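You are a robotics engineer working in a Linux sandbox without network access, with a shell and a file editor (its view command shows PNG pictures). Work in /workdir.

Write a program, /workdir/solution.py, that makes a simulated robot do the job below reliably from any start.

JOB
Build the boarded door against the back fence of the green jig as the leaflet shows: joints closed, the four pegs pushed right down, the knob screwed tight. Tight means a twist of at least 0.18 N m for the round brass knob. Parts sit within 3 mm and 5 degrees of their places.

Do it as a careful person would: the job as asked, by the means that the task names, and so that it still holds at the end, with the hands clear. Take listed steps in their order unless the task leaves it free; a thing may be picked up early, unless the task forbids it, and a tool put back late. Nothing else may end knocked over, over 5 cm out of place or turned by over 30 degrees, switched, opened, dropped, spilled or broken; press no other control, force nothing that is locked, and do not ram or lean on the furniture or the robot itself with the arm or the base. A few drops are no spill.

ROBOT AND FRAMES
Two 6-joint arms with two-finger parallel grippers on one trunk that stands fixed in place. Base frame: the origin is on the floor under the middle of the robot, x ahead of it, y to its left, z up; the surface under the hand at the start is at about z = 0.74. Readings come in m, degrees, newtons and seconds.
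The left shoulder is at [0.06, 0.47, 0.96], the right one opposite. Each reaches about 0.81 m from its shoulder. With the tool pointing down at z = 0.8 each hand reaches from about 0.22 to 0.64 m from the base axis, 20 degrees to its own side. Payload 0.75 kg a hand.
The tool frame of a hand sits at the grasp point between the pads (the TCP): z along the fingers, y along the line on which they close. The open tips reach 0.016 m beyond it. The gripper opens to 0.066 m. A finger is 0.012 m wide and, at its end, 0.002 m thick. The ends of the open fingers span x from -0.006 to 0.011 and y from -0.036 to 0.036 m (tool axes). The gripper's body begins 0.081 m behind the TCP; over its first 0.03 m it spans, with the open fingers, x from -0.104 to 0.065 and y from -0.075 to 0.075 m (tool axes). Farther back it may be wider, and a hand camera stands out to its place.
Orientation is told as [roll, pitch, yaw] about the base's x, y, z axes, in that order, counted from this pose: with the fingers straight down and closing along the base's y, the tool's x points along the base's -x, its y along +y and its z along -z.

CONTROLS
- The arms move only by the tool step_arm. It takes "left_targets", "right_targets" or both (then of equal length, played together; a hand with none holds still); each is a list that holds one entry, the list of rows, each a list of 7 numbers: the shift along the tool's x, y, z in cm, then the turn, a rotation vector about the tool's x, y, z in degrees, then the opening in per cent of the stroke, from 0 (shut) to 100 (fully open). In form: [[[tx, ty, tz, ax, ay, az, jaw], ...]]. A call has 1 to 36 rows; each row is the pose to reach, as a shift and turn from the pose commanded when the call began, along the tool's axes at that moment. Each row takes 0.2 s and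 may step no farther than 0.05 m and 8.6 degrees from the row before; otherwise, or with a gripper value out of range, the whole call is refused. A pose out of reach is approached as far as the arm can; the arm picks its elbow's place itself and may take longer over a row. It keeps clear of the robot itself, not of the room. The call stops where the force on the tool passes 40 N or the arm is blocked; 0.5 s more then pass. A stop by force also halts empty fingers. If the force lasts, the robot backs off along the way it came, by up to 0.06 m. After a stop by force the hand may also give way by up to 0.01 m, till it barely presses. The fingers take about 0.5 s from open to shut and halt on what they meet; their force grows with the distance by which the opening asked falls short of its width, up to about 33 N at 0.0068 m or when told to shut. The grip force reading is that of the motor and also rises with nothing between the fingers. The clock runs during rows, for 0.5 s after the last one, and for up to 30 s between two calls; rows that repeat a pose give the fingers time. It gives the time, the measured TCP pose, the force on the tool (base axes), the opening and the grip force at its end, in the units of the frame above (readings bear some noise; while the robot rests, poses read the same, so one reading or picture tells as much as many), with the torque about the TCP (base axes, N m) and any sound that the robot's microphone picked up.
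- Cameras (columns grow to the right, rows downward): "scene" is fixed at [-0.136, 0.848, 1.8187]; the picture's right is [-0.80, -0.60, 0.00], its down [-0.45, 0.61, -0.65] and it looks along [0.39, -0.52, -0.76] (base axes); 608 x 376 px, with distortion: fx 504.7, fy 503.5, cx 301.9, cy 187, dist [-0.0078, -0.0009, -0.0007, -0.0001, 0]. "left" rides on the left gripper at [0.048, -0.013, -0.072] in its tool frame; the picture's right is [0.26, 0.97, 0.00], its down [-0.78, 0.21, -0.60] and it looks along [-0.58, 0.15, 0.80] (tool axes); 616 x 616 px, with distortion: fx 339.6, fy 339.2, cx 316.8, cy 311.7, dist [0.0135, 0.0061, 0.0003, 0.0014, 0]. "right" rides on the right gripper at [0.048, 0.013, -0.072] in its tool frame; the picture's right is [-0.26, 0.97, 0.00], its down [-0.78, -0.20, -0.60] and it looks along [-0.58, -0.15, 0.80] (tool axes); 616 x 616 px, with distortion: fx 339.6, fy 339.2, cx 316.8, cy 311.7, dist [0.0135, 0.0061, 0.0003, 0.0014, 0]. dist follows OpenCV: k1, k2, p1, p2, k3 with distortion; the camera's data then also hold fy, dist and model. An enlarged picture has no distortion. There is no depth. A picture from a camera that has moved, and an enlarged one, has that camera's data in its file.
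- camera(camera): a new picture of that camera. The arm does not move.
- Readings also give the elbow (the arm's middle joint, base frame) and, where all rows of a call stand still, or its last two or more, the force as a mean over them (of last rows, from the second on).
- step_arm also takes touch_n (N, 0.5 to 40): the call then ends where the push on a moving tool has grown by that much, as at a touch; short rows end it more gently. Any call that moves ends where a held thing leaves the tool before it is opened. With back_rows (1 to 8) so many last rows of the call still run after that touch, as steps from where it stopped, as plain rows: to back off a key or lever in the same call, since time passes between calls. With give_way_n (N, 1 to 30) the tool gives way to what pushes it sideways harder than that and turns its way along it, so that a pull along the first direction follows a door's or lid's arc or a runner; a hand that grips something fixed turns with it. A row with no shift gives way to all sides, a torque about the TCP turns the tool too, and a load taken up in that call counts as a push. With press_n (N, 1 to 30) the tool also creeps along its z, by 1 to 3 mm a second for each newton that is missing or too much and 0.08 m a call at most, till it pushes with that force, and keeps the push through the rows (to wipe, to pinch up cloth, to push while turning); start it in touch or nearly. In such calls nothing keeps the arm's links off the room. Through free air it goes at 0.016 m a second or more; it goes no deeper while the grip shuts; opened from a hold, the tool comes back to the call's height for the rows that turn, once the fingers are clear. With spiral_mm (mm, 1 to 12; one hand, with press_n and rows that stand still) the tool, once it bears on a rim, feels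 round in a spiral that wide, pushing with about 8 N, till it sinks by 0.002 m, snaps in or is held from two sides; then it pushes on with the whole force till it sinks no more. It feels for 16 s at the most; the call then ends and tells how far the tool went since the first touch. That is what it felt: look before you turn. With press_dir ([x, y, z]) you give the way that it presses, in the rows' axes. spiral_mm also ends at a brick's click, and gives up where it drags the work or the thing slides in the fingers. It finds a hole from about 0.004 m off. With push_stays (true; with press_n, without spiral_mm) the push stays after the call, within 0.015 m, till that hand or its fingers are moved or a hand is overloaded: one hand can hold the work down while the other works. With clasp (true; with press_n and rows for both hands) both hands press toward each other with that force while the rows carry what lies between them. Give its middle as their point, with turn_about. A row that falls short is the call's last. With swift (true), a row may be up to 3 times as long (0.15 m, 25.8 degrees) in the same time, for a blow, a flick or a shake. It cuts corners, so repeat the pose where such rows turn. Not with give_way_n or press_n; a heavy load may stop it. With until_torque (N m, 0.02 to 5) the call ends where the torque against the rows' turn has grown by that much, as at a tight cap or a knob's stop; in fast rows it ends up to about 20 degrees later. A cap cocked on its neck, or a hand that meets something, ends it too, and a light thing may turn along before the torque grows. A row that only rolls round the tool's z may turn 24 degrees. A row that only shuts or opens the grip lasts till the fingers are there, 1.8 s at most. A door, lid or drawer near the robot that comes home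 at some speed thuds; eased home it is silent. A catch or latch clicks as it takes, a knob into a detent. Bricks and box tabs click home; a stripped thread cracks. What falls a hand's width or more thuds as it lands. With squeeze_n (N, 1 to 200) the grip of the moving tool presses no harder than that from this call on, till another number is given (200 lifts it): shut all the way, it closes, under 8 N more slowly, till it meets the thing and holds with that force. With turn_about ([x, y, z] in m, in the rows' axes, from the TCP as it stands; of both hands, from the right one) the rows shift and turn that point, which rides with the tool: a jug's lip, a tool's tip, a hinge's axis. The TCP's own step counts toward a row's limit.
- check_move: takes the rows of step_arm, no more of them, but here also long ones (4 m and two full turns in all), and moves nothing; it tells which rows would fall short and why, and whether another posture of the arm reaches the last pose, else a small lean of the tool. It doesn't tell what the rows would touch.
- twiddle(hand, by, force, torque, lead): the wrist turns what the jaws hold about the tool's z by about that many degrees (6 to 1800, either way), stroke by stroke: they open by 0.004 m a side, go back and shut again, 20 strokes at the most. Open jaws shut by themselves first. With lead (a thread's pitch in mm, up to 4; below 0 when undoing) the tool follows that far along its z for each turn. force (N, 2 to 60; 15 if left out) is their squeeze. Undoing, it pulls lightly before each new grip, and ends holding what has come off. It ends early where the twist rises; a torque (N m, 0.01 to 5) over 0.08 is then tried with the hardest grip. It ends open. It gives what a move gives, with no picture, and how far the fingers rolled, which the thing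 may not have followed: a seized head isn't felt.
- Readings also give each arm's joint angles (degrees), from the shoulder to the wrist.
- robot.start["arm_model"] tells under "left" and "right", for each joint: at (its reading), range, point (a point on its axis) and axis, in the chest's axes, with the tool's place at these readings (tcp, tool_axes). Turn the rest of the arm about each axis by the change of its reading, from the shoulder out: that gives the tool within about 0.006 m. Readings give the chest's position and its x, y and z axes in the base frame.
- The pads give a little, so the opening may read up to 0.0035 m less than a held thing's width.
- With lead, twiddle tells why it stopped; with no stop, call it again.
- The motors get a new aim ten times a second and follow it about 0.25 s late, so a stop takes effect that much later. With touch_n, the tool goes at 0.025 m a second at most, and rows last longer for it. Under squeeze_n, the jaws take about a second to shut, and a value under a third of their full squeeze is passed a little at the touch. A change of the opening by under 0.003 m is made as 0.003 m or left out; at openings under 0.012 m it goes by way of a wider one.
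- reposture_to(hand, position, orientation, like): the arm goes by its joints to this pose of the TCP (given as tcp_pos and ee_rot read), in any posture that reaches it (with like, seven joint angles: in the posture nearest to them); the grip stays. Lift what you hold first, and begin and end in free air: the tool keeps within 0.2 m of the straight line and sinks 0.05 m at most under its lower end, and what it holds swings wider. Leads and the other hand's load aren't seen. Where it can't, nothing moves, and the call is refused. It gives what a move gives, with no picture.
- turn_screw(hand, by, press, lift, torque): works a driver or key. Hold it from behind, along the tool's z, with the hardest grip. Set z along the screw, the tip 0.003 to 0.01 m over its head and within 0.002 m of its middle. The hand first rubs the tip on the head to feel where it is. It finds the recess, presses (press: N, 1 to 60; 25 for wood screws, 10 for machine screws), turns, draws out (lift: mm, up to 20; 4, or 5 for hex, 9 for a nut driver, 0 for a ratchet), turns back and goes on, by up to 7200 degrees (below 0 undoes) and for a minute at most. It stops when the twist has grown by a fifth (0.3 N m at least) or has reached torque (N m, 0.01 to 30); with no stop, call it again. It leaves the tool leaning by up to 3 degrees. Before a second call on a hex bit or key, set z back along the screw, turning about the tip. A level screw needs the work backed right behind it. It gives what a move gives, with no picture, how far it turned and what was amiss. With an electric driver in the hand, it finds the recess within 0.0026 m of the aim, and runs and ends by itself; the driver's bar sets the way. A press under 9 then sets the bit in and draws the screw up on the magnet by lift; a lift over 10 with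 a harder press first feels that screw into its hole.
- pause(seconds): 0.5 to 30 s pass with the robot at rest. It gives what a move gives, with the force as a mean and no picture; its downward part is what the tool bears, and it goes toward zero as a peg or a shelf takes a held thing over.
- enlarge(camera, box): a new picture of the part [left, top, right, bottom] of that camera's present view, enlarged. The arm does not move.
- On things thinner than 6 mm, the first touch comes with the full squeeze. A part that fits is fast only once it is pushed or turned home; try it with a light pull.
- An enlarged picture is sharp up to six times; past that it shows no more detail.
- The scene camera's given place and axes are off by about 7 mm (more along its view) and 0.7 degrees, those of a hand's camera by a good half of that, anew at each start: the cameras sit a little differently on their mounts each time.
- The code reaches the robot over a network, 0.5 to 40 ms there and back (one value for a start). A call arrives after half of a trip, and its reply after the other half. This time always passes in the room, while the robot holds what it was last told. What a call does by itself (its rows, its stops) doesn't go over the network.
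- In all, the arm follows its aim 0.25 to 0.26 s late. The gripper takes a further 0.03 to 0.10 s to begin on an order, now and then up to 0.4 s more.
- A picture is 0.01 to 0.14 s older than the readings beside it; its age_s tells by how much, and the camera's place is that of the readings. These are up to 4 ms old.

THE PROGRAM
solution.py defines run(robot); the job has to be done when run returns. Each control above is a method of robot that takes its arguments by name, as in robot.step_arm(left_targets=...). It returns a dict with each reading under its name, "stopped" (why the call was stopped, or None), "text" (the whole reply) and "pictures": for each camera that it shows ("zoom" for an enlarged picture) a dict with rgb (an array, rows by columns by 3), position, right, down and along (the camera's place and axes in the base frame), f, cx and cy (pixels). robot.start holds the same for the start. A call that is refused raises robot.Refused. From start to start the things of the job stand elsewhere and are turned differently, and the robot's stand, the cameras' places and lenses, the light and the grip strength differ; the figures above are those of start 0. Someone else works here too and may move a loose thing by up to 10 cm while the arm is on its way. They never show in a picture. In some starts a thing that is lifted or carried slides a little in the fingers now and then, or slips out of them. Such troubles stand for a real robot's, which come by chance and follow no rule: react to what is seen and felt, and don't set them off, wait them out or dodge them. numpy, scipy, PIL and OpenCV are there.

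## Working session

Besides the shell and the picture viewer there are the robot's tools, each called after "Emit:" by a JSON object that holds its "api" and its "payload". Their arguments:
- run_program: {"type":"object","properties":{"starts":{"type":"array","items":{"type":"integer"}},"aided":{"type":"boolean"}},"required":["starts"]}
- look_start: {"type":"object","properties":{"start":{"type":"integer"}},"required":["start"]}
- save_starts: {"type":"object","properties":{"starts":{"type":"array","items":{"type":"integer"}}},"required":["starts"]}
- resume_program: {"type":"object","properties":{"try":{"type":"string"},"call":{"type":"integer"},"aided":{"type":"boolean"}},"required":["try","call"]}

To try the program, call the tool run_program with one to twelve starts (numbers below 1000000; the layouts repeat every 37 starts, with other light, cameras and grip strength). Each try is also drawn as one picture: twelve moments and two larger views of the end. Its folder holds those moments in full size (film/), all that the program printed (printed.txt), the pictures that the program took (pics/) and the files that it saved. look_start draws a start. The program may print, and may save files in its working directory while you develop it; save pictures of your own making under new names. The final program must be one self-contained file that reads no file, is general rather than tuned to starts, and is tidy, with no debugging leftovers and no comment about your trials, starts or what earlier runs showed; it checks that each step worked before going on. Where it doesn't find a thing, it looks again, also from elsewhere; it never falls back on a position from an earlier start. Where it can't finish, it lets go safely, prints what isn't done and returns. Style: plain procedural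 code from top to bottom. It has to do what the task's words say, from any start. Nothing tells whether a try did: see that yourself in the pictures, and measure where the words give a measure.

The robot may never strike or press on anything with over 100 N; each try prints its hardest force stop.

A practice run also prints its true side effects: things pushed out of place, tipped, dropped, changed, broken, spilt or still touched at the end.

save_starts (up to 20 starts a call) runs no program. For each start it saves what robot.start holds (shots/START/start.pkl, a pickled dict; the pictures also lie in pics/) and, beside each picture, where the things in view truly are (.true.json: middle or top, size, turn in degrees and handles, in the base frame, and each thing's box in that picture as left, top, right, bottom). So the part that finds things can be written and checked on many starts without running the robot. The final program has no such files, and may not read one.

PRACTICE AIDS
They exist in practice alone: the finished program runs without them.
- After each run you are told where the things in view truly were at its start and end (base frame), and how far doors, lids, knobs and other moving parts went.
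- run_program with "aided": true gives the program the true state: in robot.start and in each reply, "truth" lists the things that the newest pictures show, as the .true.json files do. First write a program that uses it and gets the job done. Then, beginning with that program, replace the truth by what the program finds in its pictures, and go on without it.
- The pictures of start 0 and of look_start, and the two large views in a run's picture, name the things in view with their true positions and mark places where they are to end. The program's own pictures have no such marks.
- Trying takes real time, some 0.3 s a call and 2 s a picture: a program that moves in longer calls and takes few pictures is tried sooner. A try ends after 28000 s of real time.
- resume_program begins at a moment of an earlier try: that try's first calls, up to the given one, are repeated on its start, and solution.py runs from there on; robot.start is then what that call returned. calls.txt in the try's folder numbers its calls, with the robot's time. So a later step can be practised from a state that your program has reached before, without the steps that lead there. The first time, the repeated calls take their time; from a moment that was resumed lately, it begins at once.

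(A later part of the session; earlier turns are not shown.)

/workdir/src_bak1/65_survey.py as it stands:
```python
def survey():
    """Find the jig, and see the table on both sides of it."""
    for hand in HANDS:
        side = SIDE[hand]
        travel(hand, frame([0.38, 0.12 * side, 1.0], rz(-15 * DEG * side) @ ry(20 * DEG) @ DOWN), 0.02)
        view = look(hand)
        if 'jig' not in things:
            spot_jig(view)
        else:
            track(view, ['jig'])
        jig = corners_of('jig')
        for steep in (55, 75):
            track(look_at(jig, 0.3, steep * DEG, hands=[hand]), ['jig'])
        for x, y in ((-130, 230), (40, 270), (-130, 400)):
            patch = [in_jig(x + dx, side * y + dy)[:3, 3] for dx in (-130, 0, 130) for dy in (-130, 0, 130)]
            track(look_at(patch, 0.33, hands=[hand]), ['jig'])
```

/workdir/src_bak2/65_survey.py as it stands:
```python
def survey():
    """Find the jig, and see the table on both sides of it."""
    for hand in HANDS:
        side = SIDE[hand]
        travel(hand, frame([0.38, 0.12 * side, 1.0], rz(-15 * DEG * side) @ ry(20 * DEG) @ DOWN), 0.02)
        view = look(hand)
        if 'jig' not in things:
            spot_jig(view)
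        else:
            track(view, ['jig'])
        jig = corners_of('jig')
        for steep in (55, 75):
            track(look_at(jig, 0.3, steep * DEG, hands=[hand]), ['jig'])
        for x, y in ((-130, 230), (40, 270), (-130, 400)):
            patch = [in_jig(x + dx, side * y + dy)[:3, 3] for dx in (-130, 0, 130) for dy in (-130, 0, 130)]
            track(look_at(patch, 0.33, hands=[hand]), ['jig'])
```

```bash
cd /workdir && cat src/30_filter.py src/40_vision.py
```

```text
# -------------------------------------------------------- the Kalman filter
# The state comes in slots of six numbers.  An arm has four: the offsets of its
# joints, of its base and of its camera, and a flex that changes as it moves.
# A thing has one: its offset from the pose at which it was last anchored.

SLOTS = 8 + len(SHAPES)
FLEX = spread(0.8, 0.22)
state = np.zeros(6 * SLOTS)
covariance = np.zeros((6 * SLOTS, 6 * SLOTS))
arms, things, slots = {}, {}, {}


def slot(key):
    first = 6 * slots.setdefault(key, len(slots))
    return slice(first, first + 6)


def reset_slot(key, deviations):
    part = slot(key)
    state[part] = covariance[part] = covariance[:, part] = 0
    covariance[part, part] = np.diag(deviations ** 2)


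def loosen(key, deviations):
    covariance[slot(key), slot(key)] += np.diag(deviations ** 2)


def start_arm(hand, reply):
    seen = reply['pictures'][hand]
    u, _, v = np.linalg.svd(np.c_[seen['right'], seen['down'], seen['along']])
    tool = read_pose(reply, hand)
    arms[hand] = dict(q=joints(hand, tool), flexed_at=joints(hand, tool),
                      mount=inverse(tool) @ frame(seen['position'], u @ v),
                      opening=reply[hand + '_opening'], table=np.zeros(3))
    reset_slot((hand, 'joints'), np.array([1.3, 1, 1.4, 3, 2.2, 2.6]) * DEG)
    reset_slot((hand, 'base'), spread(np.array([6, 3, 3]), 0.1))
    reset_slot((hand, 'camera'), spread(4, 0.4))
    reset_slot((hand, 'flex'), FLEX)


def let_flex(hand):
    """Forget as much of the flex as the arm's travel since then warrants."""
    arm, part = arms[hand], slot((hand, 'flex'))
    travel = np.linalg.norm((arm['q'] - arm['flexed_at']) * [1, 1, 1, .5, .5, .3])
    keep = np.exp(-travel / (50 * DEG))
    arm['flexed_at'] = arm['q']
    state[part] *= keep
    covariance[part] *= keep
    covariance[:, part] *= keep
    loosen((hand, 'flex'), FLEX * np.sqrt(1 - keep ** 2))


def tool_pose(hand, q=None):
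    """Where the tool truly is when the joints read q."""
    q = arms[hand]['q'] if q is None else q
    return (twist(state[slot((hand, 'base'))])
            @ forward(hand, q + state[slot((hand, 'joints'))])
            @ twist(state[slot((hand, 'flex'))]))


def readings_for(hand, pose):
    """What the joints read when the tool truly is at this pose."""
    bare = (inverse(twist(state[slot((hand, 'base'))])) @ pose
            @ inverse(twist(state[slot((hand, 'flex'))])))
    return joints(hand, bare) - state[slot((hand, 'joints'))]


def mount(hand):
    return arms[hand]['mount'] @ twist(state[slot((hand, 'camera'))])


def camera_pose(hand, q=None):
    return tool_pose(hand, q) @ mount(hand)


def anchor(name, pose, deviations, held_by=None):
    """Say where a thing is; a held one rides with the tool from now on."""
    if held_by:
        pose = inverse(tool_pose(held_by)) @ pose
    things[name] = dict(pose=pose, held_by=held_by)
    reset_slot(name, deviations)


def pose_of(name):
    thing = things[name]
    pose = thing['pose'] @ twist(state[slot(name)])
    return tool_pose(thing['held_by']) @ pose if thing['held_by'] else pose


def linearise(function, keys):
    """The Jacobian of a pose that depends on these slots of the state."""
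    pose, jacobian = function(), np.zeros((6, len(state)))
    for key in keys:
        for i in range(slot(key).start, slot(key).stop):
            state[i] += 1e-6
            jacobian[:, i] = untwist(inverse(pose) @ function()) / 1e-6
            state[i] -= 1e-6
    return jacobian


def absorb(jacobian, information, pull):
    """Update the filter with a measured pose, given in information form."""
    shared = covariance @ jacobian.T
    gain = shared @ np.linalg.inv(np.eye(len(pull)) + information @ jacobian @ shared)
    state[:] += gain @ pull
    covariance[:] -= gain @ information @ shared.T
    covariance[:] = (covariance + covariance.T) / 2


# ------------------------------------------------------------------ pictures

TABLE_SPOTS = np.array([(x, y, TABLE) for x in np.arange(0.3, 0.72, 0.02)
                        for y in np.arange(-0.5, 0.51, 0.02)])


def hull_points(points):
    """Indices of the points, in camera axes, that make up their silhouette."""
    flat = points[:, :2] / np.maximum(points[:, 2:], 2 * MM)
    return cv2.convexHull(flat.astype(np.float32), returnPoints=False).ravel()


def project(view, points):
    depth = np.maximum(points[..., 2:], 2 * MM)
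    return points[..., :2] / depth * view['focal'] + view['centre']


def rays_through(view, pixels):
    return np.c_[(pixels - view['centre']) / view['focal'], np.ones(len(pixels))]


def lookup(image, pixels):
    """The image's values at these pixels; zero outside it."""
    flat = pixels.reshape(-1, 2).astype(np.float32)
    flat = np.resize(flat, (len(flat) // 1024 + 1, 1024, 2))
    values = cv2.remap(image, flat, None, cv2.INTER_LINEAR)
    values = values.reshape(-1, *image.shape[2:])[:pixels.size // 2]
    return values.reshape(*pixels.shape[:-1], *image.shape[2:])


def make_view(hand, picture):
    """A picture without distortion, with its gradients and its edges."""
    focal = np.array([picture['f'], picture.get('fy', picture['f'])])
    centre = np.array([picture['cx'], picture['cy']])
    lens = np.array([[focal[0], 0, centre[0]], [0, focal[1], centre[1]], [0, 0, 1]])
    size = picture['rgb'].shape[1::-1]
    maps = cv2.initUndistortRectifyMap(lens, np.array(picture.get('dist', [0.0] * 5)),
                                       None, lens, size, cv2.CV_32FC1)
    rgb = cv2.remap(picture['rgb'].astype(np.float32), *maps, cv2.INTER_CUBIC,
                    borderMode=cv2.BORDER_REPLICATE)
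    rgb = cv2.GaussianBlur(rgb, (0, 0), 0.8)
    view = dict(hand=hand, q=arms[hand]['q'], opening=arms[hand]['opening'],
                camera=camera_pose(hand), focal=focal, centre=centre, rgb=rgb,
                dx=cv2.Sobel(rgb, cv2.CV_32F, 1, 0) / 8,
                dy=cv2.Sobel(rgb, cv2.CV_32F, 0, 1) / 8)
    strongest = (view['dx'] ** 2 + view['dy'] ** 2).argmax(2)[..., None]
    dx, dy = (np.take_along_axis(view[key], strongest, 2)[..., 0] for key in ('dx', 'dy'))
    edges = cv2.Canny((16 * dx).astype(np.int16), (16 * dy).astype(np.int16),
                      30, 60, L2gradient=True) > 0
    slant = np.arctan2(dy, dx)
    view['distance'] = np.stack([
        np.minimum(255, 4 * cv2.distanceTransform(
            np.uint8(~(edges & (np.abs(np.sin(slant - k * np.pi / 8)) < 0.33))),
            cv2.DIST_L2, 3)) for k in range(8)]).astype(np.uint8)
    mask_fingers(view)
    sort_colours(view)
    return view


def ramp(values, low, high):
    return np.clip((values - low) / (high - low), 0, 1)


def table_colour(view):
    """The logarithms of the table's colour, which is the bluest one on the table."""
    arm = arms[view['hand']]
    spots = apply(inverse(view['camera']), TABLE_SPOTS)
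    spots = spots[(lookup(view['clear'], project(view, spots)) > 0.9) & (spots[:, 2] > 0.05)]
    spots = spots[cast(spots, scene_in(view, things))[0] > 1]
    if len(spots) < 25:
        return arm['table'] - arm['table'].mean() + np.log(150)
    logs = np.log(lookup(view['rgb'], project(view, spots)).clip(0, 255) + 3)
    warmth = logs[:, :2].mean(1) - logs[:, 2]
    arm['table'] = np.median(logs[warmth < np.percentile(warmth, 15) + 0.07], 0)
    return arm['table']


def sort_colours(view):
    """Say for each pixel, from 0 to 255, how green, wooden, dark and pale it is."""
    level = view['rgb'].clip(0, 255)
    logs = np.log(level + 3) - table_colour(view).astype(np.float32)
    red, yellow, light = logs[..., 0] - logs[..., 1], logs[..., 1] - logs[..., 2], logs.mean(2)
    lit = ramp(level.max(2), 12, 24)
    green = ramp(yellow - red, 0.14, 0.26) * ramp(red, -0.04, -0.1) * lit
    dark = (ramp(red, 0.12, 0.22) * ramp(light, -0.15, -0.3) * lit
            * np.maximum(ramp(yellow - red, 0.16, 0.08), ramp(light, -1, -1.4)))
    wood = ramp(yellow, 0.17, 0.27) * ramp(red, -0.04, 0.02) * (1 - dark)
    pale = ramp(light.clip(-0.3, 0.25) + 1.5 * (red + yellow), 0.12, 0.3) * ramp(light, -0.4, -0.1)
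    pale = np.maximum(pale, ramp(level[..., 0], 246, 253)) * (1 - wood) * (1 - green)
    shares = dict(green=green, dark=dark, wood=wood, pale=pale, warm=np.maximum(wood + dark, pale))
    view.update({colour: np.uint8(255 * share.clip(0, 1)) for colour, share in shares.items()})


def mask_fingers(view):
    clear = np.zeros(view['rgb'].shape[:2], np.uint8)
    clear[7:-7, 7:-7] = 1
    for side in (-1, 1):
        corners = np.vstack([finger(view['opening'], side, share) for share in (0, 1.75)])
        corners = apply(inverse(mount(view['hand'])), corners)
        outline = project(view, corners[hull_points(corners)])
        cv2.fillConvexPoly(clear, outline.round().astype(np.int32), 0)
    view['clear'] = cv2.erode(clear, np.ones((7, 7), np.uint8))


def cast(rays, scene):
    """At what multiple of each ray the scene is met, and the colour there."""
    nearest, colours = np.full(len(rays), np.inf), np.full(len(rays), 'table')
    for shape, pose in scene:
        eye, ways = inverse(pose)[:3, 3], rays @ pose[:3, :3]
        for solid in shape['solids']:
            slope = ways @ solid['normals'].T + 1e-12
            meet = (solid['offsets'] - 0.2 * MM - solid['normals'] @ eye) / slope
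            enter = np.where(slope < 0, meet, 0).max(1)
            hit = enter < np.minimum(nearest, np.where(slope > 0, meet, np.inf).min(1))
            nearest[hit], colours[hit] = enter[hit], solid['colour'] or shape['colour']
    return nearest, colours


def outline_of(shape, pose):
    """Edge points and their directions, for a shape at a pose in camera axes."""
    points, ways = [shape['points']], [shape['ways']]
    for body in shape['turned']:
        ring = body[hull_points(apply(pose, body))] / MM
        more = along_lines(list(zip(ring, np.roll(ring, -1, 0))), 1.5)
        points.append(more[0])
        ways.append(more[1])
    return np.vstack(points), np.vstack(ways)


def visible_edges(view, shape, pose, scene):
    """Edge points in view, with their pixels, normals and pixel Jacobians."""
    points, ways = outline_of(shape, pose)
    seen = apply(pose, points)
    pixels = project(view, seen)
    tangents = project(view, apply(pose, points + MM * ways)) - pixels
    keep = (seen[:, 2] > 20 * MM) & (lookup(view['clear'], pixels) > 0.9)
    keep &= np.linalg.norm(tangents, axis=1) * seen[:, 2] > 0.25 * MM * view['focal'][0]
    keep[keep] = cast(seen[keep], scene)[0] > 1
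    points, pixels, tangents = points[keep], pixels[keep], unit(tangents[keep])
    flow = np.stack([project(view, apply(pose @ twist(step), points)) - pixels
                     for step in 1e-5 * np.eye(6)], -1) / 1e-5
    return points, pixels, tangents @ [[0, 1], [-1, 0]], flow


def nearest_edges(view, pixels, normals, reach):
    """How far along each normal the picture has an edge, and how clear it is."""
    steps = np.arange(-reach - 0.5, reach + 0.6, 0.5)
    probes = pixels[:, None] + steps[:, None] * normals[:, None]
    slope = 0
    for aside in (-1.5, 0, 1.5):
        at = probes + aside * normals[:, None] @ [[0, 1], [-1, 0]]
        slope = slope + (lookup(view['dx'], at) * normals[:, None, :1]
                         + lookup(view['dy'], at) * normals[:, None, 1:]) / 3
    slope = np.linalg.norm(slope, axis=2)
    before, peak, after = slope[:, :-2], slope[:, 1:-1], slope[:, 2:]
    merit = np.sqrt(peak) * np.exp(-1.4 * (steps[1:-1] / reach) ** 2)
    merit *= (peak >= before) & (peak > after) & (peak > 1.8)
    best = np.arange(len(pixels)), merit.argmax(1)
    before, peak, after = before[best], peak[best], after[best]
    fine = 0.25 * (before - after) / np.minimum(before - 2 * peak + after, -1e-6)
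    return steps[1:-1][best[1]] + fine.clip(-1, 1), np.minimum(peak / 6, 1) * (merit[best] > 0)


def agreement(view, shape, pose, scene, changes, blur, most):
    """How well edges and colours agree with the view, for each change of pose."""
    points, pixels, normals, _ = visible_edges(view, shape, pose, scene)
    if len(points) < 6:
        return np.zeros(len(changes))
    some = RANDOM.permutation(len(points))[:most]
    points, pixels, normals = points[some], pixels[some], normals[some]
    aside = normals * RANDOM.uniform(2, 2 + 2 * blur, (len(points), 1))
    depth = np.tile(apply(pose, points)[:, 2:], (2, 1))
    probes = rays_through(view, np.r_[pixels + aside, pixels - aside]) * depth
    colours = cast(probes, scene)[1]
    expected = np.where(colours == shape['colour'], 1.0, -1.0) * bool(shape['solids'])
    expected[(colours == 'fence') & (shape['colour'] != 'green')] = 0
    points = np.r_[points, apply(inverse(pose), probes)]
    turns = pose[:3, :3] @ Rotation.from_rotvec(changes[:, 3:]).as_matrix()
    seen = points @ turns.transpose(0, 2, 1) + apply(pose, changes[:, :3])[:, None]
    u, v = (project(view, seen) + 0.5).clip(0, len(view['clear']) - 1).astype(int).T
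    clear, count = view['clear'][v, u], len(pixels)
    slants = np.round(np.arctan2(normals[:, 1], normals[:, 0]) * 8 / np.pi).astype(int) % 8
    distance = view['distance'][slants[:, None], v[:count], u[:count]] / 4
    edges = (1 / (1 + (distance / blur) ** 2) - 0.4) * clear[:count]
    paint = (view[shape['colour']][v[count:], u[count:]] / 255 - 0.5) * clear[count:]
    return (edges.sum(0) + expected @ paint) / most


def moved(items, step):
    return [(shape, pose @ twist(part)) for (shape, pose), part in zip(items, step.reshape(-1, 6))]


def rough_fit(view, items, prior, others):
    """The offsets of the items, within the prior, that agree best with the view."""
    root = np.linalg.cholesky(prior + 1e-14 * np.eye(len(prior)))
    doubts = np.concatenate([
        np.linalg.norm(visible_edges(view, *item, items + others)[3] @ rows, axis=(1, 2))
        for item, rows in zip(items, np.split(root, len(items)))])
    best = np.zeros(len(prior))
    if len(doubts) < 12:
        return best
    blur, tries = 0.3 * doubts.mean(), 1.2 * RANDOM.normal(size=(2000, len(prior)))
    for _ in range(int(np.clip(4 + 3 * np.log2(blur + 0.1), 2, 14))):
        now = moved(items, root @ best)
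        changes = np.split((tries - best) @ root.T, len(items), 1)
        merit = np.mean([agreement(view, *item, now + others, change, max(blur, 1.0),
                                   max(50, 160 // len(items)))
                         for item, change in zip(now, changes)], 0)
        elite = tries[np.argsort(0.002 * (tries ** 2).sum(1) / len(items) - merit)[:25]]
        best, blur = elite[0], 0.7 * blur
        scatter = RANDOM.normal(size=(480, 25)) @ (elite - elite.mean(0)) / 5
        scatter *= RANDOM.uniform(0.2, 1.3, (480, 1))
        scatter[np.arange(0, 480, 4), RANDOM.integers(len(prior), size=120)] += RANDOM.normal(0, 0.6, 120)
        tries = np.r_[elite, np.repeat(elite[:12], 40, 0) + scatter]
    return root @ best


def fine_fit(view, items, prior, others, step):
    """Gauss-Newton fit of the edges; says which share of each item's were found."""
    size = len(prior)
    for reach in (4, 3, 2.5, 2, 1.5, 1.5):
        now, slopes, misses, weights = moved(items, step), [], [], []
        for i, item in enumerate(now):
            _, pixels, normals, flow = visible_edges(view, *item, now + others)
            miss, clearness = nearest_edges(view, pixels, normals, reach)
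            slopes.append(np.zeros((len(miss), size)))
            slopes[i][:, 6 * i:6 * i + 6] = np.einsum('ni,nij->nj', normals, flow)
            misses.append(miss + slopes[i] @ step)
            weights.append(clearness * 40 / max(40, len(miss)) / 0.5 ** 2)
        slope, miss = np.vstack(slopes), np.concatenate(misses)
        for _ in range(3):
            weight = np.concatenate(weights) / (1 + ((miss - slope @ step) / (0.3 * reach)) ** 2)
            information, pull = slope.T @ (slope * weight[:, None]), slope.T @ (weight * miss)
            step = np.linalg.solve(np.eye(size) + prior @ information, prior @ pull)
    found = [np.sum((np.abs(m - s @ step) < 0.9) & (w > 0)) / max(len(m), 15)
             for s, m, w in zip(slopes, misses, weights)]
    return dict(step=step, found=np.array(found), information=information, pull=pull,
                surprise=step @ np.linalg.solve(prior + 1e-14 * np.eye(size), step))


def scene_in(view, names):
    """These things, with their poses in the axes of the view's camera."""
    to_camera = inverse(camera_pose(view['hand'], view['q']))
    return [(SHAPES[name], to_camera @ pose_of(name)) for name in names]


def in_sight(view, name):
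    """How many of a thing's edge points the view should show."""
    return len(visible_edges(view, *scene_in(view, [name])[0], scene_in(view, things))[0])


def measure(view, names):
    """Fit known things to a view together, without touching the filter."""
    hand, jacobians = view['hand'], []
    for name in names:
        keys = [name, (hand, 'camera')]
        keys += [(arm, key) for key in ('joints', 'base', 'flex')
                 for arm in {hand, things[name]['held_by'] or hand}]
        jacobians.append(linearise(lambda: scene_in(view, [name])[0][1], keys))
    jacobian = np.vstack(jacobians)
    prior = jacobian @ covariance @ jacobian.T
    items = scene_in(view, names)
    others = scene_in(view, [name for name in things if name not in names])
    step = rough_fit(view, items, prior, others)
    return dict(fine_fit(view, items, prior, others, step), jacobian=jacobian)


def track(view, names, enough=0.6):
    """Correct the filter by a view; gives those of the things that were seen."""
    names = [name for name in names if name in things and in_sight(view, name) >= 20]
    while names:
        fit = measure(view, names)
        if fit['found'].min() >= enough and fit['surprise'] < 30 + 10 * len(names):
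            absorb(fit['jacobian'], fit['information'], fit['pull'])
            break
        del names[fit['found'].argmin()]
    view['camera'][:] = camera_pose(view['hand'], view['q'])
    return names


def fit_fingers(view):
    """Find how the camera sits on the hand from the fingers' silhouettes."""
    hand = view['hand']
    pose, lines = inverse(mount(hand)), []
    jacobian = linearise(lambda: inverse(mount(hand)), [(hand, 'camera')])
    for side in (-1, 1):
        corners = np.vstack([finger(view['opening'], side, share) for share in (0, 0.6)])
        ring = list(hull_points(apply(pose, corners)))
        lines += [corners[[a, b]] / MM for a, b in zip(ring, ring[1:] + ring[:1]) if min(a, b) < 4]
    items = [(drawing('dark', (0, 0, 0), [], lines, pitch=1), pose)]
    whole = dict(view, clear=np.ones_like(view['clear']))
    prior = jacobian @ covariance @ jacobian.T
    fit = fine_fit(whole, items, prior, [], rough_fit(whole, items, prior, []))
    if fit['found'][0] > 0.75:
        absorb(jacobian, fit['information'], fit['pull'])
        mask_fingers(view)
    return fit['found'][0] > 0.75
```

```bash
cd /workdir && cat src/50_motion.py src/55_plan.py
```

```text
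# -------------------------------------------------------------------- motion
# A joint comes to rest off its aim, by its sag and, against the way it last
# went, by its friction.  Aims allow for that, and each move improves the figures.

JOINT_SLACK = np.array([0.04, 0.04, 0.06, 0.1, 0.1, 0.25]) * DEG
STIFFNESS = np.array([72, 200, 200, 60, 100, 12])
STROKE = 66 * MM
GLANCE = ('camera', 'focal', 'centre', 'clear', 'green', 'dark', 'wood', 'pale', 'warm')
link, glances = {}, []


def call(control, **arguments):
    """Use one of the robot's controls and take in its readings."""
    reply = getattr(link['robot'], control)(**arguments)
    for hand in HANDS:
        if hand + '_ee_rot' in reply:
            arms[hand].update(q=joints(hand, read_pose(reply, hand)),
                              opening=reply[hand + '_opening'],
                              force=np.array(reply[hand + '_contact_force']),
                              moment=np.array(reply[hand + '_moment']))
    return reply


def lag(hand, q, ways):
    """How far from their aims the joints rest after going these ways (0: still)."""
    pose = forward(hand, q)
    out = np.hypot(*(pose[:2, 3] - SHOULDER[hand][:2]))
    lean = pose[:2, 2] @ [np.cos(q[0]), np.sin(q[0])]
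    sag = np.array([0, 2.35 * out, 0.55, 0, 0.5 * lean, 0]) * DEG
    friction = np.array([0.28, 1.5 * out, 0.48, 0.13, 0.2, 0.36]) * DEG
    learnt = arms[hand]['learnt']
    return sag + learnt[0] - ways * (friction + learnt[1])


def bend(hand, q, force):
    """How far the joints give under that force at the tool."""
    moves = [forward(hand, q + step)[:3, 3] - forward(hand, q)[:3, 3] for step in 1e-6 * np.eye(6)]
    return np.dot(moves, force) / 1e-6 / STIFFNESS


def play(hand, steps):
    """Play rows of shifts and turns from the present aim."""
    arm = arms[hand]
    targets = [[*map(float, step / spread(10, 1)), float(100 * arm['jaw'] / STROKE)] for step in steps]
    stopped = call('step_arm', squeeze_n=arm['squeeze'], **{hand + '_targets': [targets]})['stopped']
    if stopped:
        arm['aim'] = arm['q']
        raise Trouble('the %s arm stopped: %s' % (hand, stopped))


def send(hand, aims):
    """Play a list of joint aims."""
    poses = [forward(hand, q) for q in [arms[hand]['aim']] + aims]
    rows = poses[:1]
    for start, end in zip(poses, poses[1:]):
        step = untwist(inverse(start) @ end)
        count = 1 + int(max(np.linalg.norm(step[:3]) / 0.048, np.linalg.norm(step[3:]) / (8.3 * DEG)))
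        rows += [start @ twist(step * k / count) for k in range(1, count + 1)]
    for first in range(0, len(rows) - 1, 20):
        play(hand, [untwist(inverse(rows[first]) @ pose) for pose in rows[first + 1:first + 21]])
    arms[hand]['aim'] = aims[-1]


def roll_to(hand, angle, pace=22 * DEG):
    """Turn the wrist's last joint alone."""
    arm = arms[hand]
    turn = angle - arm['aim'][5]
    count = 1 + int(abs(turn) / pace)
    play(hand, [np.r_[np.zeros(5), turn * k / count] for k in range(1, count + 1)])
    arm['aim'] = np.r_[arm['aim'][:5], angle]


def eased(length, pace):
    """Shares of a way of that length, in steps that start softly and end slowly."""
    steps = [min(0.7 * MM, length)]
    while sum(steps) < length:
        steps.insert(0, min(2.3 * steps[0], pace, 0.6 * (length - sum(steps)) + 0.3 * pace))
    return np.cumsum(steps) / sum(steps)


def way_to(hand, goal, pace, level=1.0, detour=lambda pose, share: pose):
    """Readings along a line to a true pose; at full level a held thing does not tip."""
    first, last, start, path = arms[hand]['q'], readings_for(hand, goal), tool_pose(hand), []
    length = max(np.linalg.norm(goal[:3, 3] - start[:3, 3]), 0.25 * np.abs(last - first).max())
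    for share in eased(length + 1e-6, pace):
        q = first + share * (last - first)
        axes, between = tool_pose(hand, q)[:3, :3], start + share * (goal - start)
        upright = unit(axes @ between[2, :3])
        axes = turn_between(upright, unit(upright + level * (UP - upright))) @ axes
        path.append(q + wrap(readings_for(hand, detour(frame(between[:3, 3], axes), share)) - q))
    return path


def follow(hand, path, force=np.zeros(3)):
    """Lead the joints along a path of readings, allowing for their lag and a load."""
    arm, aims = arms[hand], []
    arm['ways'], turned_at = np.zeros(6), arm['q']
    for i, q in enumerate(path):
        going = np.abs(q - turned_at) > JOINT_SLACK
        arm['ways'] = np.where(going, np.sign(q - turned_at), arm['ways'])
        turned_at = np.where(going, q, turned_at)
        aims.append(q - lag(hand, q, arm['ways'])
                    + bend(hand, q, force) * min(1, (i + 1) / min(3, len(path))))
    send(hand, aims)


def glide(hand, goal, pace, force=np.zeros(3)):
    """Move the tool in a straight line, ready to push with that force."""
    follow(hand, way_to(hand, goal, pace), force)


def learn(hand):
    """Improve the sag and friction of those joints that have just moved freely."""
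    arm = arms[hand]
    miss = (arm['q'] - arm['aim'] - lag(hand, arm['q'], arm['ways'])).clip(-DEG, DEG)
    arm['learnt'] += [0.3 * miss * arm['ways'] ** 2, -0.12 * miss * arm['ways']]


def off_by(hand, pose):
    """How far the tool is from a pose, a degree counting as a millimetre."""
    miss = untwist(inverse(pose) @ tool_pose(hand))
    return max(np.linalg.norm(miss[:3]), np.linalg.norm(miss[3:]) / DEG * MM)


def go(hand, goal, within=1.0, pace=35 * MM):
    """Move the tool through free air until it is that near a pose."""
    for _ in range(6):
        glide(hand, goal, pace)
        learn(hand)
        if off_by(hand, goal) < within:
            break


def set_jaws(hand, opening):
    if abs(opening - arms[hand]['jaw']) > 0.5 * MM:
        arms[hand]['jaw'] = opening
        send(hand, [arms[hand]['aim']] * 2)


def rest_pose(hand):
    return frame([0.30, 0.46 * SIDE[hand], 1.0], DOWN)


def wake(hand):
    """Bring an arm to rest by its joints, which also tells where it is aimed."""
    pose = rest_pose(hand)
    call('reposture_to', hand=hand, position=list(map(float, pose[:3, 3])), orientation=[0, 0, 0])
    arms[hand].update(aim=joints(hand, pose), learnt=np.zeros((2, 6)), jaw=STROKE, squeeze=200)


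def look(hand):
    picture = call('camera', camera=hand)['pictures'][hand]
    let_flex(hand)
    view = make_view(hand, picture)
    if view['opening'] > 60 * MM:
        fit_fingers(view)
        arms[hand]['window'] = {key: view[key] for key in ('clear', 'focal', 'centre')}
    glances[:] = glances[-59:] + [{key: view[key] for key in GLANCE}]
    return view


# ------------------------------------------------------------------ planning

CRUISING = TABLE + 64 * MM
TIP = np.array([3.5, 0, 16]) * MM
BODY = MM * np.array(
    [(x, y, z) for x in np.linspace(-104, 65, 9) for y in np.linspace(-75, 75, 7) for z in (-81, -135)]
    + [(x, y, -64) for x in (35, 55, 72) for y in (-35, 0, 35)])
# Until the leaflet is found, the hands keep out of this room behind the jig.
LEAFLET_ROOM = dict(normals=np.array([(-0.891, 0, 0.454), (0, 1, 0), (0, -1, 0), UP]),
                    offsets=np.array([-35, 360, 360, 260]) * MM)
PLATFORM = prism(rect(-500, 190, -900, 900), 0, 835)
TABLE_TOP = dict(normals=UP[None], offsets=np.array([TABLE]))


def tool_at(tip, yaw, lean, roll=0.0):
    """The tool's pose with the middle of its fingertips at that point."""
    axes = rz(yaw) @ rx(roll) @ ry(lean) @ DOWN
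    return frame(tip - axes @ TIP, axes)


def random_axes(most_tilt):
    bearing, yaw = RANDOM.uniform(-np.pi, np.pi, 2)
    return rz(bearing) @ ry(most_tilt * RANDOM.random() ** 0.7) @ rz(yaw) @ DOWN


def finger_points(opening, shares=(0, 0.1, 0.2, 0.3, 0.4, 0.55, 0.75, 1, 1.3, 1.7)):
    return np.vstack([finger(opening, side, share) for share in shares for side in (-1, 1)])


def obstacles(ignore=()):
    """The faces of all that stands about, and where each solid's faces begin."""
    solids = [(TABLE_TOP, frame()), (PLATFORM, frame())]
    if 'jig' in things and 'leaflet' not in things:
        solids.append((LEAFLET_ROOM, pose_of('jig')))
    solids += [(solid, pose_of(name)) for name in things for solid in SHAPES[name]['solids']
               if name not in ignore and not things[name]['held_by']]
    normals = [solid['normals'] @ pose[:3, :3].T for solid, pose in solids]
    offsets = [solid['offsets'] + n @ pose[:3, 3] for (solid, pose), n in zip(solids, normals)]
    return np.vstack(normals), np.concatenate(offsets), np.cumsum([0] + [*map(len, offsets)])[:-1]


def gaps(points, world):
    """How far each point is from the nearest obstacle."""
    normals, offsets, firsts = world
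    return np.maximum.reduceat(points @ normals.T - offsets, firsts, axis=1).min(1)


def strain(hand, pose):
    """A cost that grows toward the ends of the joints' ranges."""
    q = readings_for(hand, pose)
    room = np.minimum(q - JOINT_LOW, JOINT_HIGH - q)
    return np.exp(-room / (9 * DEG)).sum() if room.min() > 0 else np.inf


def trouble_at(hand, pose, opening, world, room=2 * MM):
    """The cost of a pose: the arm's strain and the hand's lack of room."""
    cost = strain(hand, pose)
    if cost < np.inf:
        fingers = gaps(apply(pose, finger_points(opening)), world).min()
        body = gaps(apply(pose, BODY), world).min()
        cost += 0.4 * max(0, room - fingers) / MM + 0.15 * max(0, 15 * MM + room - body) / MM
    return cost


def cheapest(options, what):
    """The option with the least cost, which comes first in each."""
    best = min(options, key=lambda option: option[0], default=[np.inf])
    if best[0] > 20:
        raise Trouble('no way to ' + what)
    return best[1:]


def distance_to(hand, pose):
    return np.abs(readings_for(hand, pose) - arms[hand]['q']) @ [1, 1, 1, 0.5, 0.5, 0.3]


def raised(pose, height):
    return shifted(pose, height * UP)


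def held_by(hand):
    return [name for name in things if things[name]['held_by'] == hand]


def points_on(hand):
    """Points on a hand and on what it holds, in the tool's axes."""
    points = [finger_points(arms[hand]['opening'], (0, 0.5, 1)), BODY]
    for name in held_by(hand):
        box = [(x, y, z) for x in (-0.5, 0, 0.5) for y in (-0.5, 0.5) for z in (0, 1)]
        points.append(apply(inverse(tool_pose(hand)) @ pose_of(name), box * SHAPES[name]['size']))
    return np.vstack(points)


def cruise(hand, goal):
    """Take the tool up and over the things, until it is above a pose."""
    points, world = points_on(hand), obstacles()

    def lifted(pose):
        return raised(pose, max(0, CRUISING - apply(pose, points)[:, 2].min()))

    if off_by(hand, lifted(tool_pose(hand))) > 5 * MM:
        go(hand, lifted(tool_pose(hand)))
    options = []
    for level, bow in ((1, 0), (1, 0.04), (1, 0.1), (0.6, 0), (0.6, 0.05), (0, 0), (0, 0.06)):
        inward = bow * unit((SHOULDER[hand] - goal[:3, 3]) * [1, 1, 0])
        path = way_to(hand, lifted(goal), 35 * MM, level,
                      lambda pose, share: lifted(shifted(pose, np.sin(np.pi * share) * inward)))
        beyond = max(np.max([JOINT_LOW - path, path - JOINT_HIGH]) - 3 * DEG, 0)
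        gap = min(gaps(apply(tool_pose(hand, q), points), world).min() for q in path)
        options.append((beyond / DEG + 0.3 * max(0, 12 * MM - gap) / MM + 2 * (1 - level) + 5 * bow, path))
        if options[-1][0] < 0.6:
            break
    note('cruise', [round(o[0], 1) for o in options]) if len(options) > 1 else None
    follow(hand, min(options, key=lambda option: option[0])[1])
    learn(hand)


def travel(hand, goal, within=4 * MM):
    """Take the tool to a pose, with the other arm at rest."""
    other = HANDS[hand == 'left']
    if off_by(other, rest_pose(other)) > 0.08:
        cruise(other, rest_pose(other))
    if off_by(hand, goal) > 0.02:
        cruise(hand, goal)
    if off_by(hand, goal) > within:
        go(hand, goal, within)


def viewpoint(hands, points, distance, steep, bearing):
    """A hand and a pose from which its camera shows these points well."""
    world, middle, options = obstacles(), points.mean(0), []
    for hand in hands:
        arm, eye = arms[hand], mount(hand)
        for _ in range(700):
            axes = random_axes(50 * DEG)
            ray = axes @ eye[:3, :3] @ unit(np.r_[RANDOM.normal([0, 0.15], 0.15), 1])
            pose = frame(middle - distance * RANDOM.uniform(0.9, 1.2) * ray - axes @ eye[:3, 3], axes)
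            cost = trouble_at(hand, pose, STROKE, world, 25 * MM)
            if cost == np.inf:
                continue
            cost += 0.3 * max(0, CRUISING - apply(pose, finger_points(STROKE, [0]))[:, 2].min()) / MM
            seen = apply(inverse(pose @ eye), points)
            cost += 5 * (1 - lookup(arm['window']['clear'], project(arm['window'], seen)).mean())
            cost += ((np.arcsin(-ray[2]) - steep) / (22 * DEG)) ** 2 + 0.25 * distance_to(hand, pose)
            cost += sum(0.8 * np.exp(-(np.linalg.norm(view['camera'][:3, 3] - (pose @ eye)[:3, 3])
                                       / (0.4 * distance)) ** 2) for view in glances[-3:])
            if bearing is not None:
                cost += 2 * (1 + np.cos(np.arctan2(ray[1], ray[0]) - bearing))
            options.append((cost, hand, pose))
    return cheapest(options, 'look there')


def look_at(points, distance, steep=70 * DEG, bearing=None, hands=HANDS):
    """A picture of these points, from that far, that steeply and from that side."""
    hand, pose = viewpoint(hands, np.array(points), distance, steep, bearing)
    travel(hand, pose, 0.02)
    set_jaws(hand, STROKE)
    return look(hand)


def corners_of(*names):
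    return np.vstack([apply(pose_of(name), solid['corners'])
                      for name in names for solid in SHAPES[name]['solids']])
```

```bash
cd /workdir && cat src/60_search.py src/65_survey.py
```

```text
# ------------------------------------------------------------ finding things
# Glances at the table are drawn into charts, seen from above.  A chart suggests
# where a thing is, and a close look at its edges confirms that.

CELL = 2 * MM
CORNER = np.array([0.14, -0.76])
CELLS = CORNER + CELL * np.dstack(np.mgrid[:360, :780])
DOT = dict(size=np.zeros(3), solids=[prism(circle(0, 0, 2.5), 0, 1)])


def in_jig(x, y, z=0.0, yaw=0.0):
    """A pose given in millimetres and degrees in the jig's axes."""
    return pose_of('jig') @ frame(np.array([x, y, z]) * MM, rz(yaw * DEG))


def jig_place(name, point=(0, 0, 0)):
    """Where a point of a thing is, in millimetres in the jig's axes."""
    return apply(inverse(pose_of('jig')) @ pose_of(name), np.array(point) * MM) / MM


def sight_of(glance, points):
    """The pixels of these points in a glance, and how well it shows each."""
    seen = apply(inverse(glance['camera']), points)
    pixels, distance = project(glance, seen), np.linalg.norm(seen, axis=-1)
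    steep = (glance['camera'][2, 3] - points[..., 2]) / distance
    return pixels, (lookup(glance['clear'], pixels) * ramp(steep, 0.3, 0.8)
                    * (seen[..., 2] > 0.03) * 0.33 / distance)


def fill(image, corners, value):
    hull = cv2.convexHull((16 * corners).clip(-1e5, 1e5).round().astype(np.int32))
    cv2.fillConvexPoly(image, hull, value, shift=4)


def known_solids():
    """The colour and the corners of each solid that stands on the table, the low ones first."""
    solids = [(solid['colour'] or SHAPES[name]['colour'], apply(pose_of(name), solid['corners']))
              for name in things if not things[name]['held_by'] for solid in SHAPES[name]['solids']]
    return sorted(solids, key=lambda solid: solid[1][:, 2].max())


def unexplained(colour):
    """The glances, less those parts where a known thing could pass for that colour."""
    alike = [corners + 3 * MM * np.sign(corners - corners.mean(0)) for own, corners in known_solids()
             if own in (colour, 'fence', 'warm') or (colour == 'warm' and own != 'green')]
    rest = [dict(glance, clear=glance['clear'].copy()) for glance in glances]
    for glance in rest:
        for corners in alike:
            seen = apply(inverse(glance['camera']), corners)
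            if seen[:, 2].max() > 0.03:
                fill(glance['clear'], project(glance, seen), 0)
    return rest


def colour_at(views, colour, points):
    """From -1 to 1: do the views show that colour at these points?  0 if unseen."""
    total = weight = 0
    for view in views:
        pixels, share = sight_of(view, points)
        total = total + share * (lookup(view[colour], pixels) / np.float32(127.5) - 1)
        weight = weight + share
    return total / np.maximum(weight, 0.6)


def sweep(middle, reach):
    """Look over the table around a point until it has been seen from two sides."""
    spots = np.array([in_jig(x, y, 0)[:3, 3] for x in range(-290, 200, 40) for y in range(-570, 520, 40)
                      if x < 60 or abs(y) > 200])
    spots = spots[np.linalg.norm(spots[:, :2] - middle[:2], axis=1) < reach]
    wanted = np.full(len(spots), 1.1) - sum(sight_of(glance, spots)[1] for glance in glances)
    for _ in range(16):
        if (wanted > 0.5).sum() <= 0.02 * len(spots):
            break
        near = np.linalg.norm(spots[:, None] - spots, axis=2) < 0.17
        left_first = 1 + 0.8 * spots[:, 1]
        patch = near[np.argmax(near @ wanted.clip(0, 1) * left_first)] & (wanted > 0)
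        view = look_at(spots[patch], 0.33)
        track(view, ['jig'])
        wanted -= np.maximum(sight_of(glances[-1], spots)[1], 0.3 * patch)


def grown(image, cells):
    return cv2.dilate(image, cv2.getStructuringElement(cv2.MORPH_ELLIPSE, (2 * cells + 1,) * 2))


def relief():
    """For each cell, the height of the table or of the low things that are known there."""
    heights = np.full(CELLS.shape[:2], TABLE, np.float32)
    for _, corners in known_solids():
        if corners[:, 2].max() < TABLE + 34 * MM:
            fill(heights, (corners[:, 1::-1] - CORNER[::-1]) / CELL, corners[:, 2].max())
    return heights


def ground_at(points):
    return lookup(relief(), (points[:, 1::-1] - CORNER[::-1]) / CELL).clip(TABLE)


def chart(colour, rise):
    """Where that colour is, so high over the ground, apart from the known things."""
    picture = colour_at(unexplained(colour), colour, np.dstack([CELLS, relief() + rise]))
    if 'jig' in things:
        x, y = (CELLS - pose_of('jig')[:2, 3]).transpose(2, 0, 1)
        picture[(x < -0.34) | (y < -0.64) | (y > 0.56)] = -1
    return picture.astype(np.float32)


def best_places(picture, shape, yaws, count):
    """The merits, places and yaws at which a shape's footprint fits a chart best."""
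    half = int(np.linalg.norm(shape['size'][:2]) / CELL) + 8
    merits, turns, places = np.full(picture.shape, -9.0), np.zeros(picture.shape), []
    for yaw in yaws:
        inside = np.zeros((2 * half + 1,) * 2, np.float32)
        for solid in shape['solids']:
            fill(inside, (solid['corners'] @ rz(yaw).T)[:, 1::-1] / CELL + half, 1)
        rim = grown(inside, 7) - grown(inside, 2)
        merit = cv2.filter2D(picture, -1, inside / inside.sum() - 0.6 * rim / rim.sum())
        turns[merit > merits] = yaw
        merits = np.maximum(merits, merit)
    for _ in range(count):
        cell = np.unravel_index(merits.argmax(), merits.shape)
        places.append((merits[cell], *CELLS[cell], turns[cell]))
        merits[np.linalg.norm(CELLS - CELLS[cell], axis=2) < 15 * MM + 0.2 * shape['size'][0]] = -9
    return places


def flat_guesses(name):
    """Likely poses of a thing that lies flat."""
    shape = SHAPES[name]
    places = best_places(chart(shape['colour'], shape['size'][2]), shape, np.arange(0, 180, 3) * DEG, 3)
    return [frame([x, y, ground_at(np.array([[x, y]]))[0]], rz(yaw))
            for merit, x, y, yaw in places if merit > 0.4]


def upright_or_fallen(name, spot):
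    """The merit and pose at which the glances best show a peg or the knob near a spot."""
    (width, _, length), colour = SHAPES[name]['size'], SHAPES[name]['colour']
    count = 5000
    tilt = np.where(RANDOM.random(count) < 0.25, 0, RANDOM.uniform(25, 110, count).clip(0, 90)) * DEG
    bearing = RANDOM.uniform(0, 2 * np.pi, count)
    axes = np.c_[np.sin(tilt) * np.cos(bearing), np.sin(tilt) * np.sin(bearing), np.cos(tilt)]
    feet = spot[:2] + RANDOM.normal(0, 0.25 * width, (count, 2))
    feet -= axes[:, :2] * RANDOM.uniform(0, length, (count, 1))
    ground = ground_at(feet)
    sunk = np.abs(ground - TABLE - 18 * MM) < MM if name in PEGS else np.zeros(count, bool)
    sunk &= tilt == 0
    feet = np.c_[feet, ground + width / 2 * np.sin(tilt) - 12 * MM * sunk]
    shares = np.array([0.12, 0.26, 0.4, 0.54, 0.68, 0.8, 0.92, 1.25, -0.25])
    seen = colour_at(unexplained(colour), colour, feet[:, None] + length * shares[:, None] * axes[:, None])
    seen[sunk, :2] = seen[sunk, 2:4]
    merit = seen[:, :-2].mean(1) - 0.1 * seen[:, -2:].sum(1) + 0.1 * (tilt == 0)
    best = np.argsort(-merit)[:8]
    best = best[axes[best] @ axes[best[0]] > 0.95]
    return merit[best[0]], frame(feet[best].mean(0), turn_between(UP, unit(axes[best].mean(0))))


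def small_guesses(name):
    """Likely poses of a peg or the knob."""
    width, _, length = SHAPES[name]['size']
    spots = [place[1:3] for rise in (0.7 * length, 0.35 * length, 0.5 * width)
             for place in best_places(chart(SHAPES[name]['colour'], rise), DOT, [0], 3)]
    guesses = sorted((upright_or_fallen(name, np.array(spot)) for spot in spots), key=lambda g: -g[0])
    return [pose for merit, pose in guesses[:3] if merit > 0.2]


def guesses_for(name):
    on_posts = [pose_of('knob block') @ frame([x * MM, 0, 26 * MM]) for x in (-30, 30)
                if name in ('rose', 'knob') and 'knob block' in things]
    taken = [pose_of(other)[:3, 3] for other in ('rose', 'knob') if other in things]
    free = [pose for pose in on_posts if all(np.linalg.norm(pose[:3, 3] - at) > 0.02 for at in taken)]
    return free + (small_guesses(name) if name in (*PEGS, 'knob') else flat_guesses(name))


def shade(view, name, points):
    """How light points of a thing are, given in millimetres; nan where they are hidden."""
    seen = apply(scene_in(view, [name])[0][1], np.reshape(points, (-1, 3)) * MM)
    pixels = project(view, seen)
    shown = (lookup(view['clear'], pixels) > 0.9) & (cast(seen, scene_in(view, things))[0] > 1)
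    light = np.log(lookup(view['rgb'], pixels).clip(0).mean(1) + 3)
    return np.where(shown, light, np.nan).reshape(np.shape(points)[:-1])


def typical(values):
    return np.nanmedian(values) if np.isfinite(values).mean() > 0.3 else 0.0


def side_evidence(view, name):
    """Above zero where the view shows the holes or the groove on the side they are drawn on."""
    if 'stile' in name:
        mirrored, holes = shade(view, name, [[(x + dx, y, 20) for x in (-110, 110) for dx in (-2, 0, 2)]
                                             for y in (-6, 6)])
        return typical(mirrored - holes)
    side = np.sign(inverse(scene_in(view, [name])[0][1])[1, 3])
    top, lip, groove = shade(view, name, [[(x, 20 * side, z) for x in range(-50, 51, 5)]
                                          for z in (17.5, 15, 11.8)])
    return side * (typical(lip - groove) - 0.045) if np.isfinite(top + groove).mean() > 0.3 else 0.0


def turn_round(name, turn, doubt):
    anchor(name, pose_of(name) @ turn, doubt)


def find_side(name, view):
    """Turn the drawing of a stile or a rail the way the part itself lies."""
    evidence = side_evidence(view, name) if 'stile' in name else 0.0
    for count, side in enumerate((1, -1, 1, -1)):
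        if abs(evidence) > 0.15 or (count == 2 and abs(evidence) > 0.05):
            break
        face = apply(pose_of(name), [(x * MM, 20 * side * MM, 15 * MM) for x in (-60, 0, 60)])
        view = (look_at(face, 0.17, 35 * DEG, heading(pose_of(name)) + side * np.pi / 2)
                if 'rail' in name else look_at(corners_of(name), 0.22))
        if track(view, [name]):
            evidence += side_evidence(view, name)
    note('side', name, evidence * 100, count)
    if evidence < 0:
        turn_round(name, frame(axes=rz(np.pi)), lying(1.5, 1))


def find_point(name):
    """Turn the drawing of a fallen peg or knob end for end if that fits it better."""
    swap, doubt, evidence = frame(SHAPES[name]['size'] * UP, rx(np.pi)), spread(1.5, 2), 0.0
    for _ in range(3):
        view = look_at(corners_of(name), 0.13, 60 * DEG)
        for sign in (1, -1):
            evidence += sign * measure(view, [name])['found'][0]
            turn_round(name, swap, doubt)
        if abs(evidence) > 0.2:
            break
    note('point', name, evidence * 100)
    if evidence < 0:
        turn_round(name, swap, doubt)


def confirm_flat(name, guess):
    """Look closely at a guess: is the thing there, flat or propped up on something?"""
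    anchor(name, guess, lying(5, 2.5))
    for _ in range(2):
        view = look_at(corners_of(name), 0.12 + 0.4 * SHAPES[name]['size'][0], 65 * DEG)
        track(view, [other for other in things if other != name])
        if track(view, [name], 0.7):
            break
    else:
        anchor(name, raised(guess, 6 * MM), spread(7, np.array([8, 5, 4])))
        if not track(view, [name], 0.7) or not track(look_at(corners_of(name), 0.2), [name], 0.7):
            return False
    if 'stile' in name or 'rail' in name:
        find_side(name, view)
    return True


def confirm_small(name, guess):
    """Look at a guess from several sides: do two of the views show the thing there?"""
    hits = 0
    for _ in range(4):
        anchor(name, guess, lying(4, 0)) if not hits else None
        middle = apply(pose_of(name), SHAPES[name]['size'] * UP / 2)
        view = look_at(middle + 20 * MM * np.r_[np.eye(3), -np.eye(3)], 0.15, 55 * DEG)
        track(view, [other for other in things if other != name])
        if name in PEGS and not hits:
            del things[name]
            guess = upright_or_fallen(name, middle)[1]
        if not hits:
            anchor(name, guess, lying(3, 0) if guess[2, 2] > 0.99 else spread(3, np.array([8, 8, 0])))
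        hits += len(track(view, [name], 0.7))
        if hits == 2:
            if guess[2, 2] < 0.99:
                find_point(name)
            return True
    return False


def find(name):
    """Find a thing: in the latest glances, else near where it last was, else anywhere."""
    lost = name in things
    middle = pose_of(name if lost else 'jig')[:3, 3]
    for reach in (0.2, 0.35, 2) if lost else (0, 2, 2):
        things.pop(name, None)
        if reach:
            glances.clear()
            sweep(middle, reach)
        for guess in guesses_for(name):
            if (confirm_small if name in (*PEGS, 'rose', 'knob') else confirm_flat)(name, guess):
                return
            del things[name]
    raise Trouble('the %s cannot be found' % name)


def find_jig():
    plate = dict(SHAPES['jig'], solids=[prism(rect(-265, 0, -140, 140), 0, 1)])
    for hand in HANDS:
        for x, y, z in ((0.38, 0.12, 1.0), (0.34, 0.2, 1.08), (0.4, 0.05, 1.05)):
            travel(hand, frame([x, y * SIDE[hand], z], rz(-15 * DEG * SIDE[hand]) @ ry(20 * DEG) @ DOWN), 0.02)
            view = look(hand)
            if hand == 'left' or 'jig' not in things:
                _, x, y, _ = best_places(chart('green', PLATE - TABLE), plate, [0], 1)[0]
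                anchor('jig', frame([x, y, PLATE]), lying(25, 2))
                if not track(view, ['jig'], 0.65):
                    del things['jig']
                    continue
            elif not track(view, ['jig'], 0.65):
                continue
            for steep in (55, 75):
                track(look_at(corners_of('jig'), 0.3, steep * DEG, hands=[hand]), ['jig'])
            break
    if 'jig' not in things:
        raise Trouble('the jig cannot be found')


def find_leaflet():
    """Find the leaflet behind the jig, to keep clear of it."""
    picture = chart('warm', 12 * MM)
    picture[CELLS[..., 0] > pose_of('jig')[0, 3] + 200 * MM] = 0
    foot = dict(SHAPES['leaflet'], size=np.array([0.2, 0.21]))
    _, x, y, yaw = best_places(picture, foot, np.arange(-14, 15) * DEG, 1)[0]
    anchor('leaflet', frame([x, y, TABLE], rz(yaw)), lying(10, 2))


def swap_names(one, other):
    poses = pose_of(one), pose_of(other)
    anchor(one, poses[1], lying(2, 1))
    anchor(other, poses[0], lying(2, 1))


def survey():
    """Find the jig and all that stands about it."""
    find_jig()
    sweep(pose_of('jig')[:3, 3], 2)
    for name in list(SHAPES)[1:]:
        if name == 'leaflet':
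            find_leaflet()
        else:
            find(name)
    stud = [colour_at(glances, 'wood', apply(pose_of(name), np.outer([26, 29, 32], UP) * MM)).mean()
            for name in ('plain stile', 'studded stile')]
    note('stud', np.array(stud) * 100)
    if stud[0] < stud[1]:
        swap_names('plain stile', 'studded stile')
    for one, other in (('left rail', 'right rail'), ('first pale board', 'last pale board')):
        if jig_place(one)[1] < jig_place(other)[1]:
            swap_names(one, other)
```

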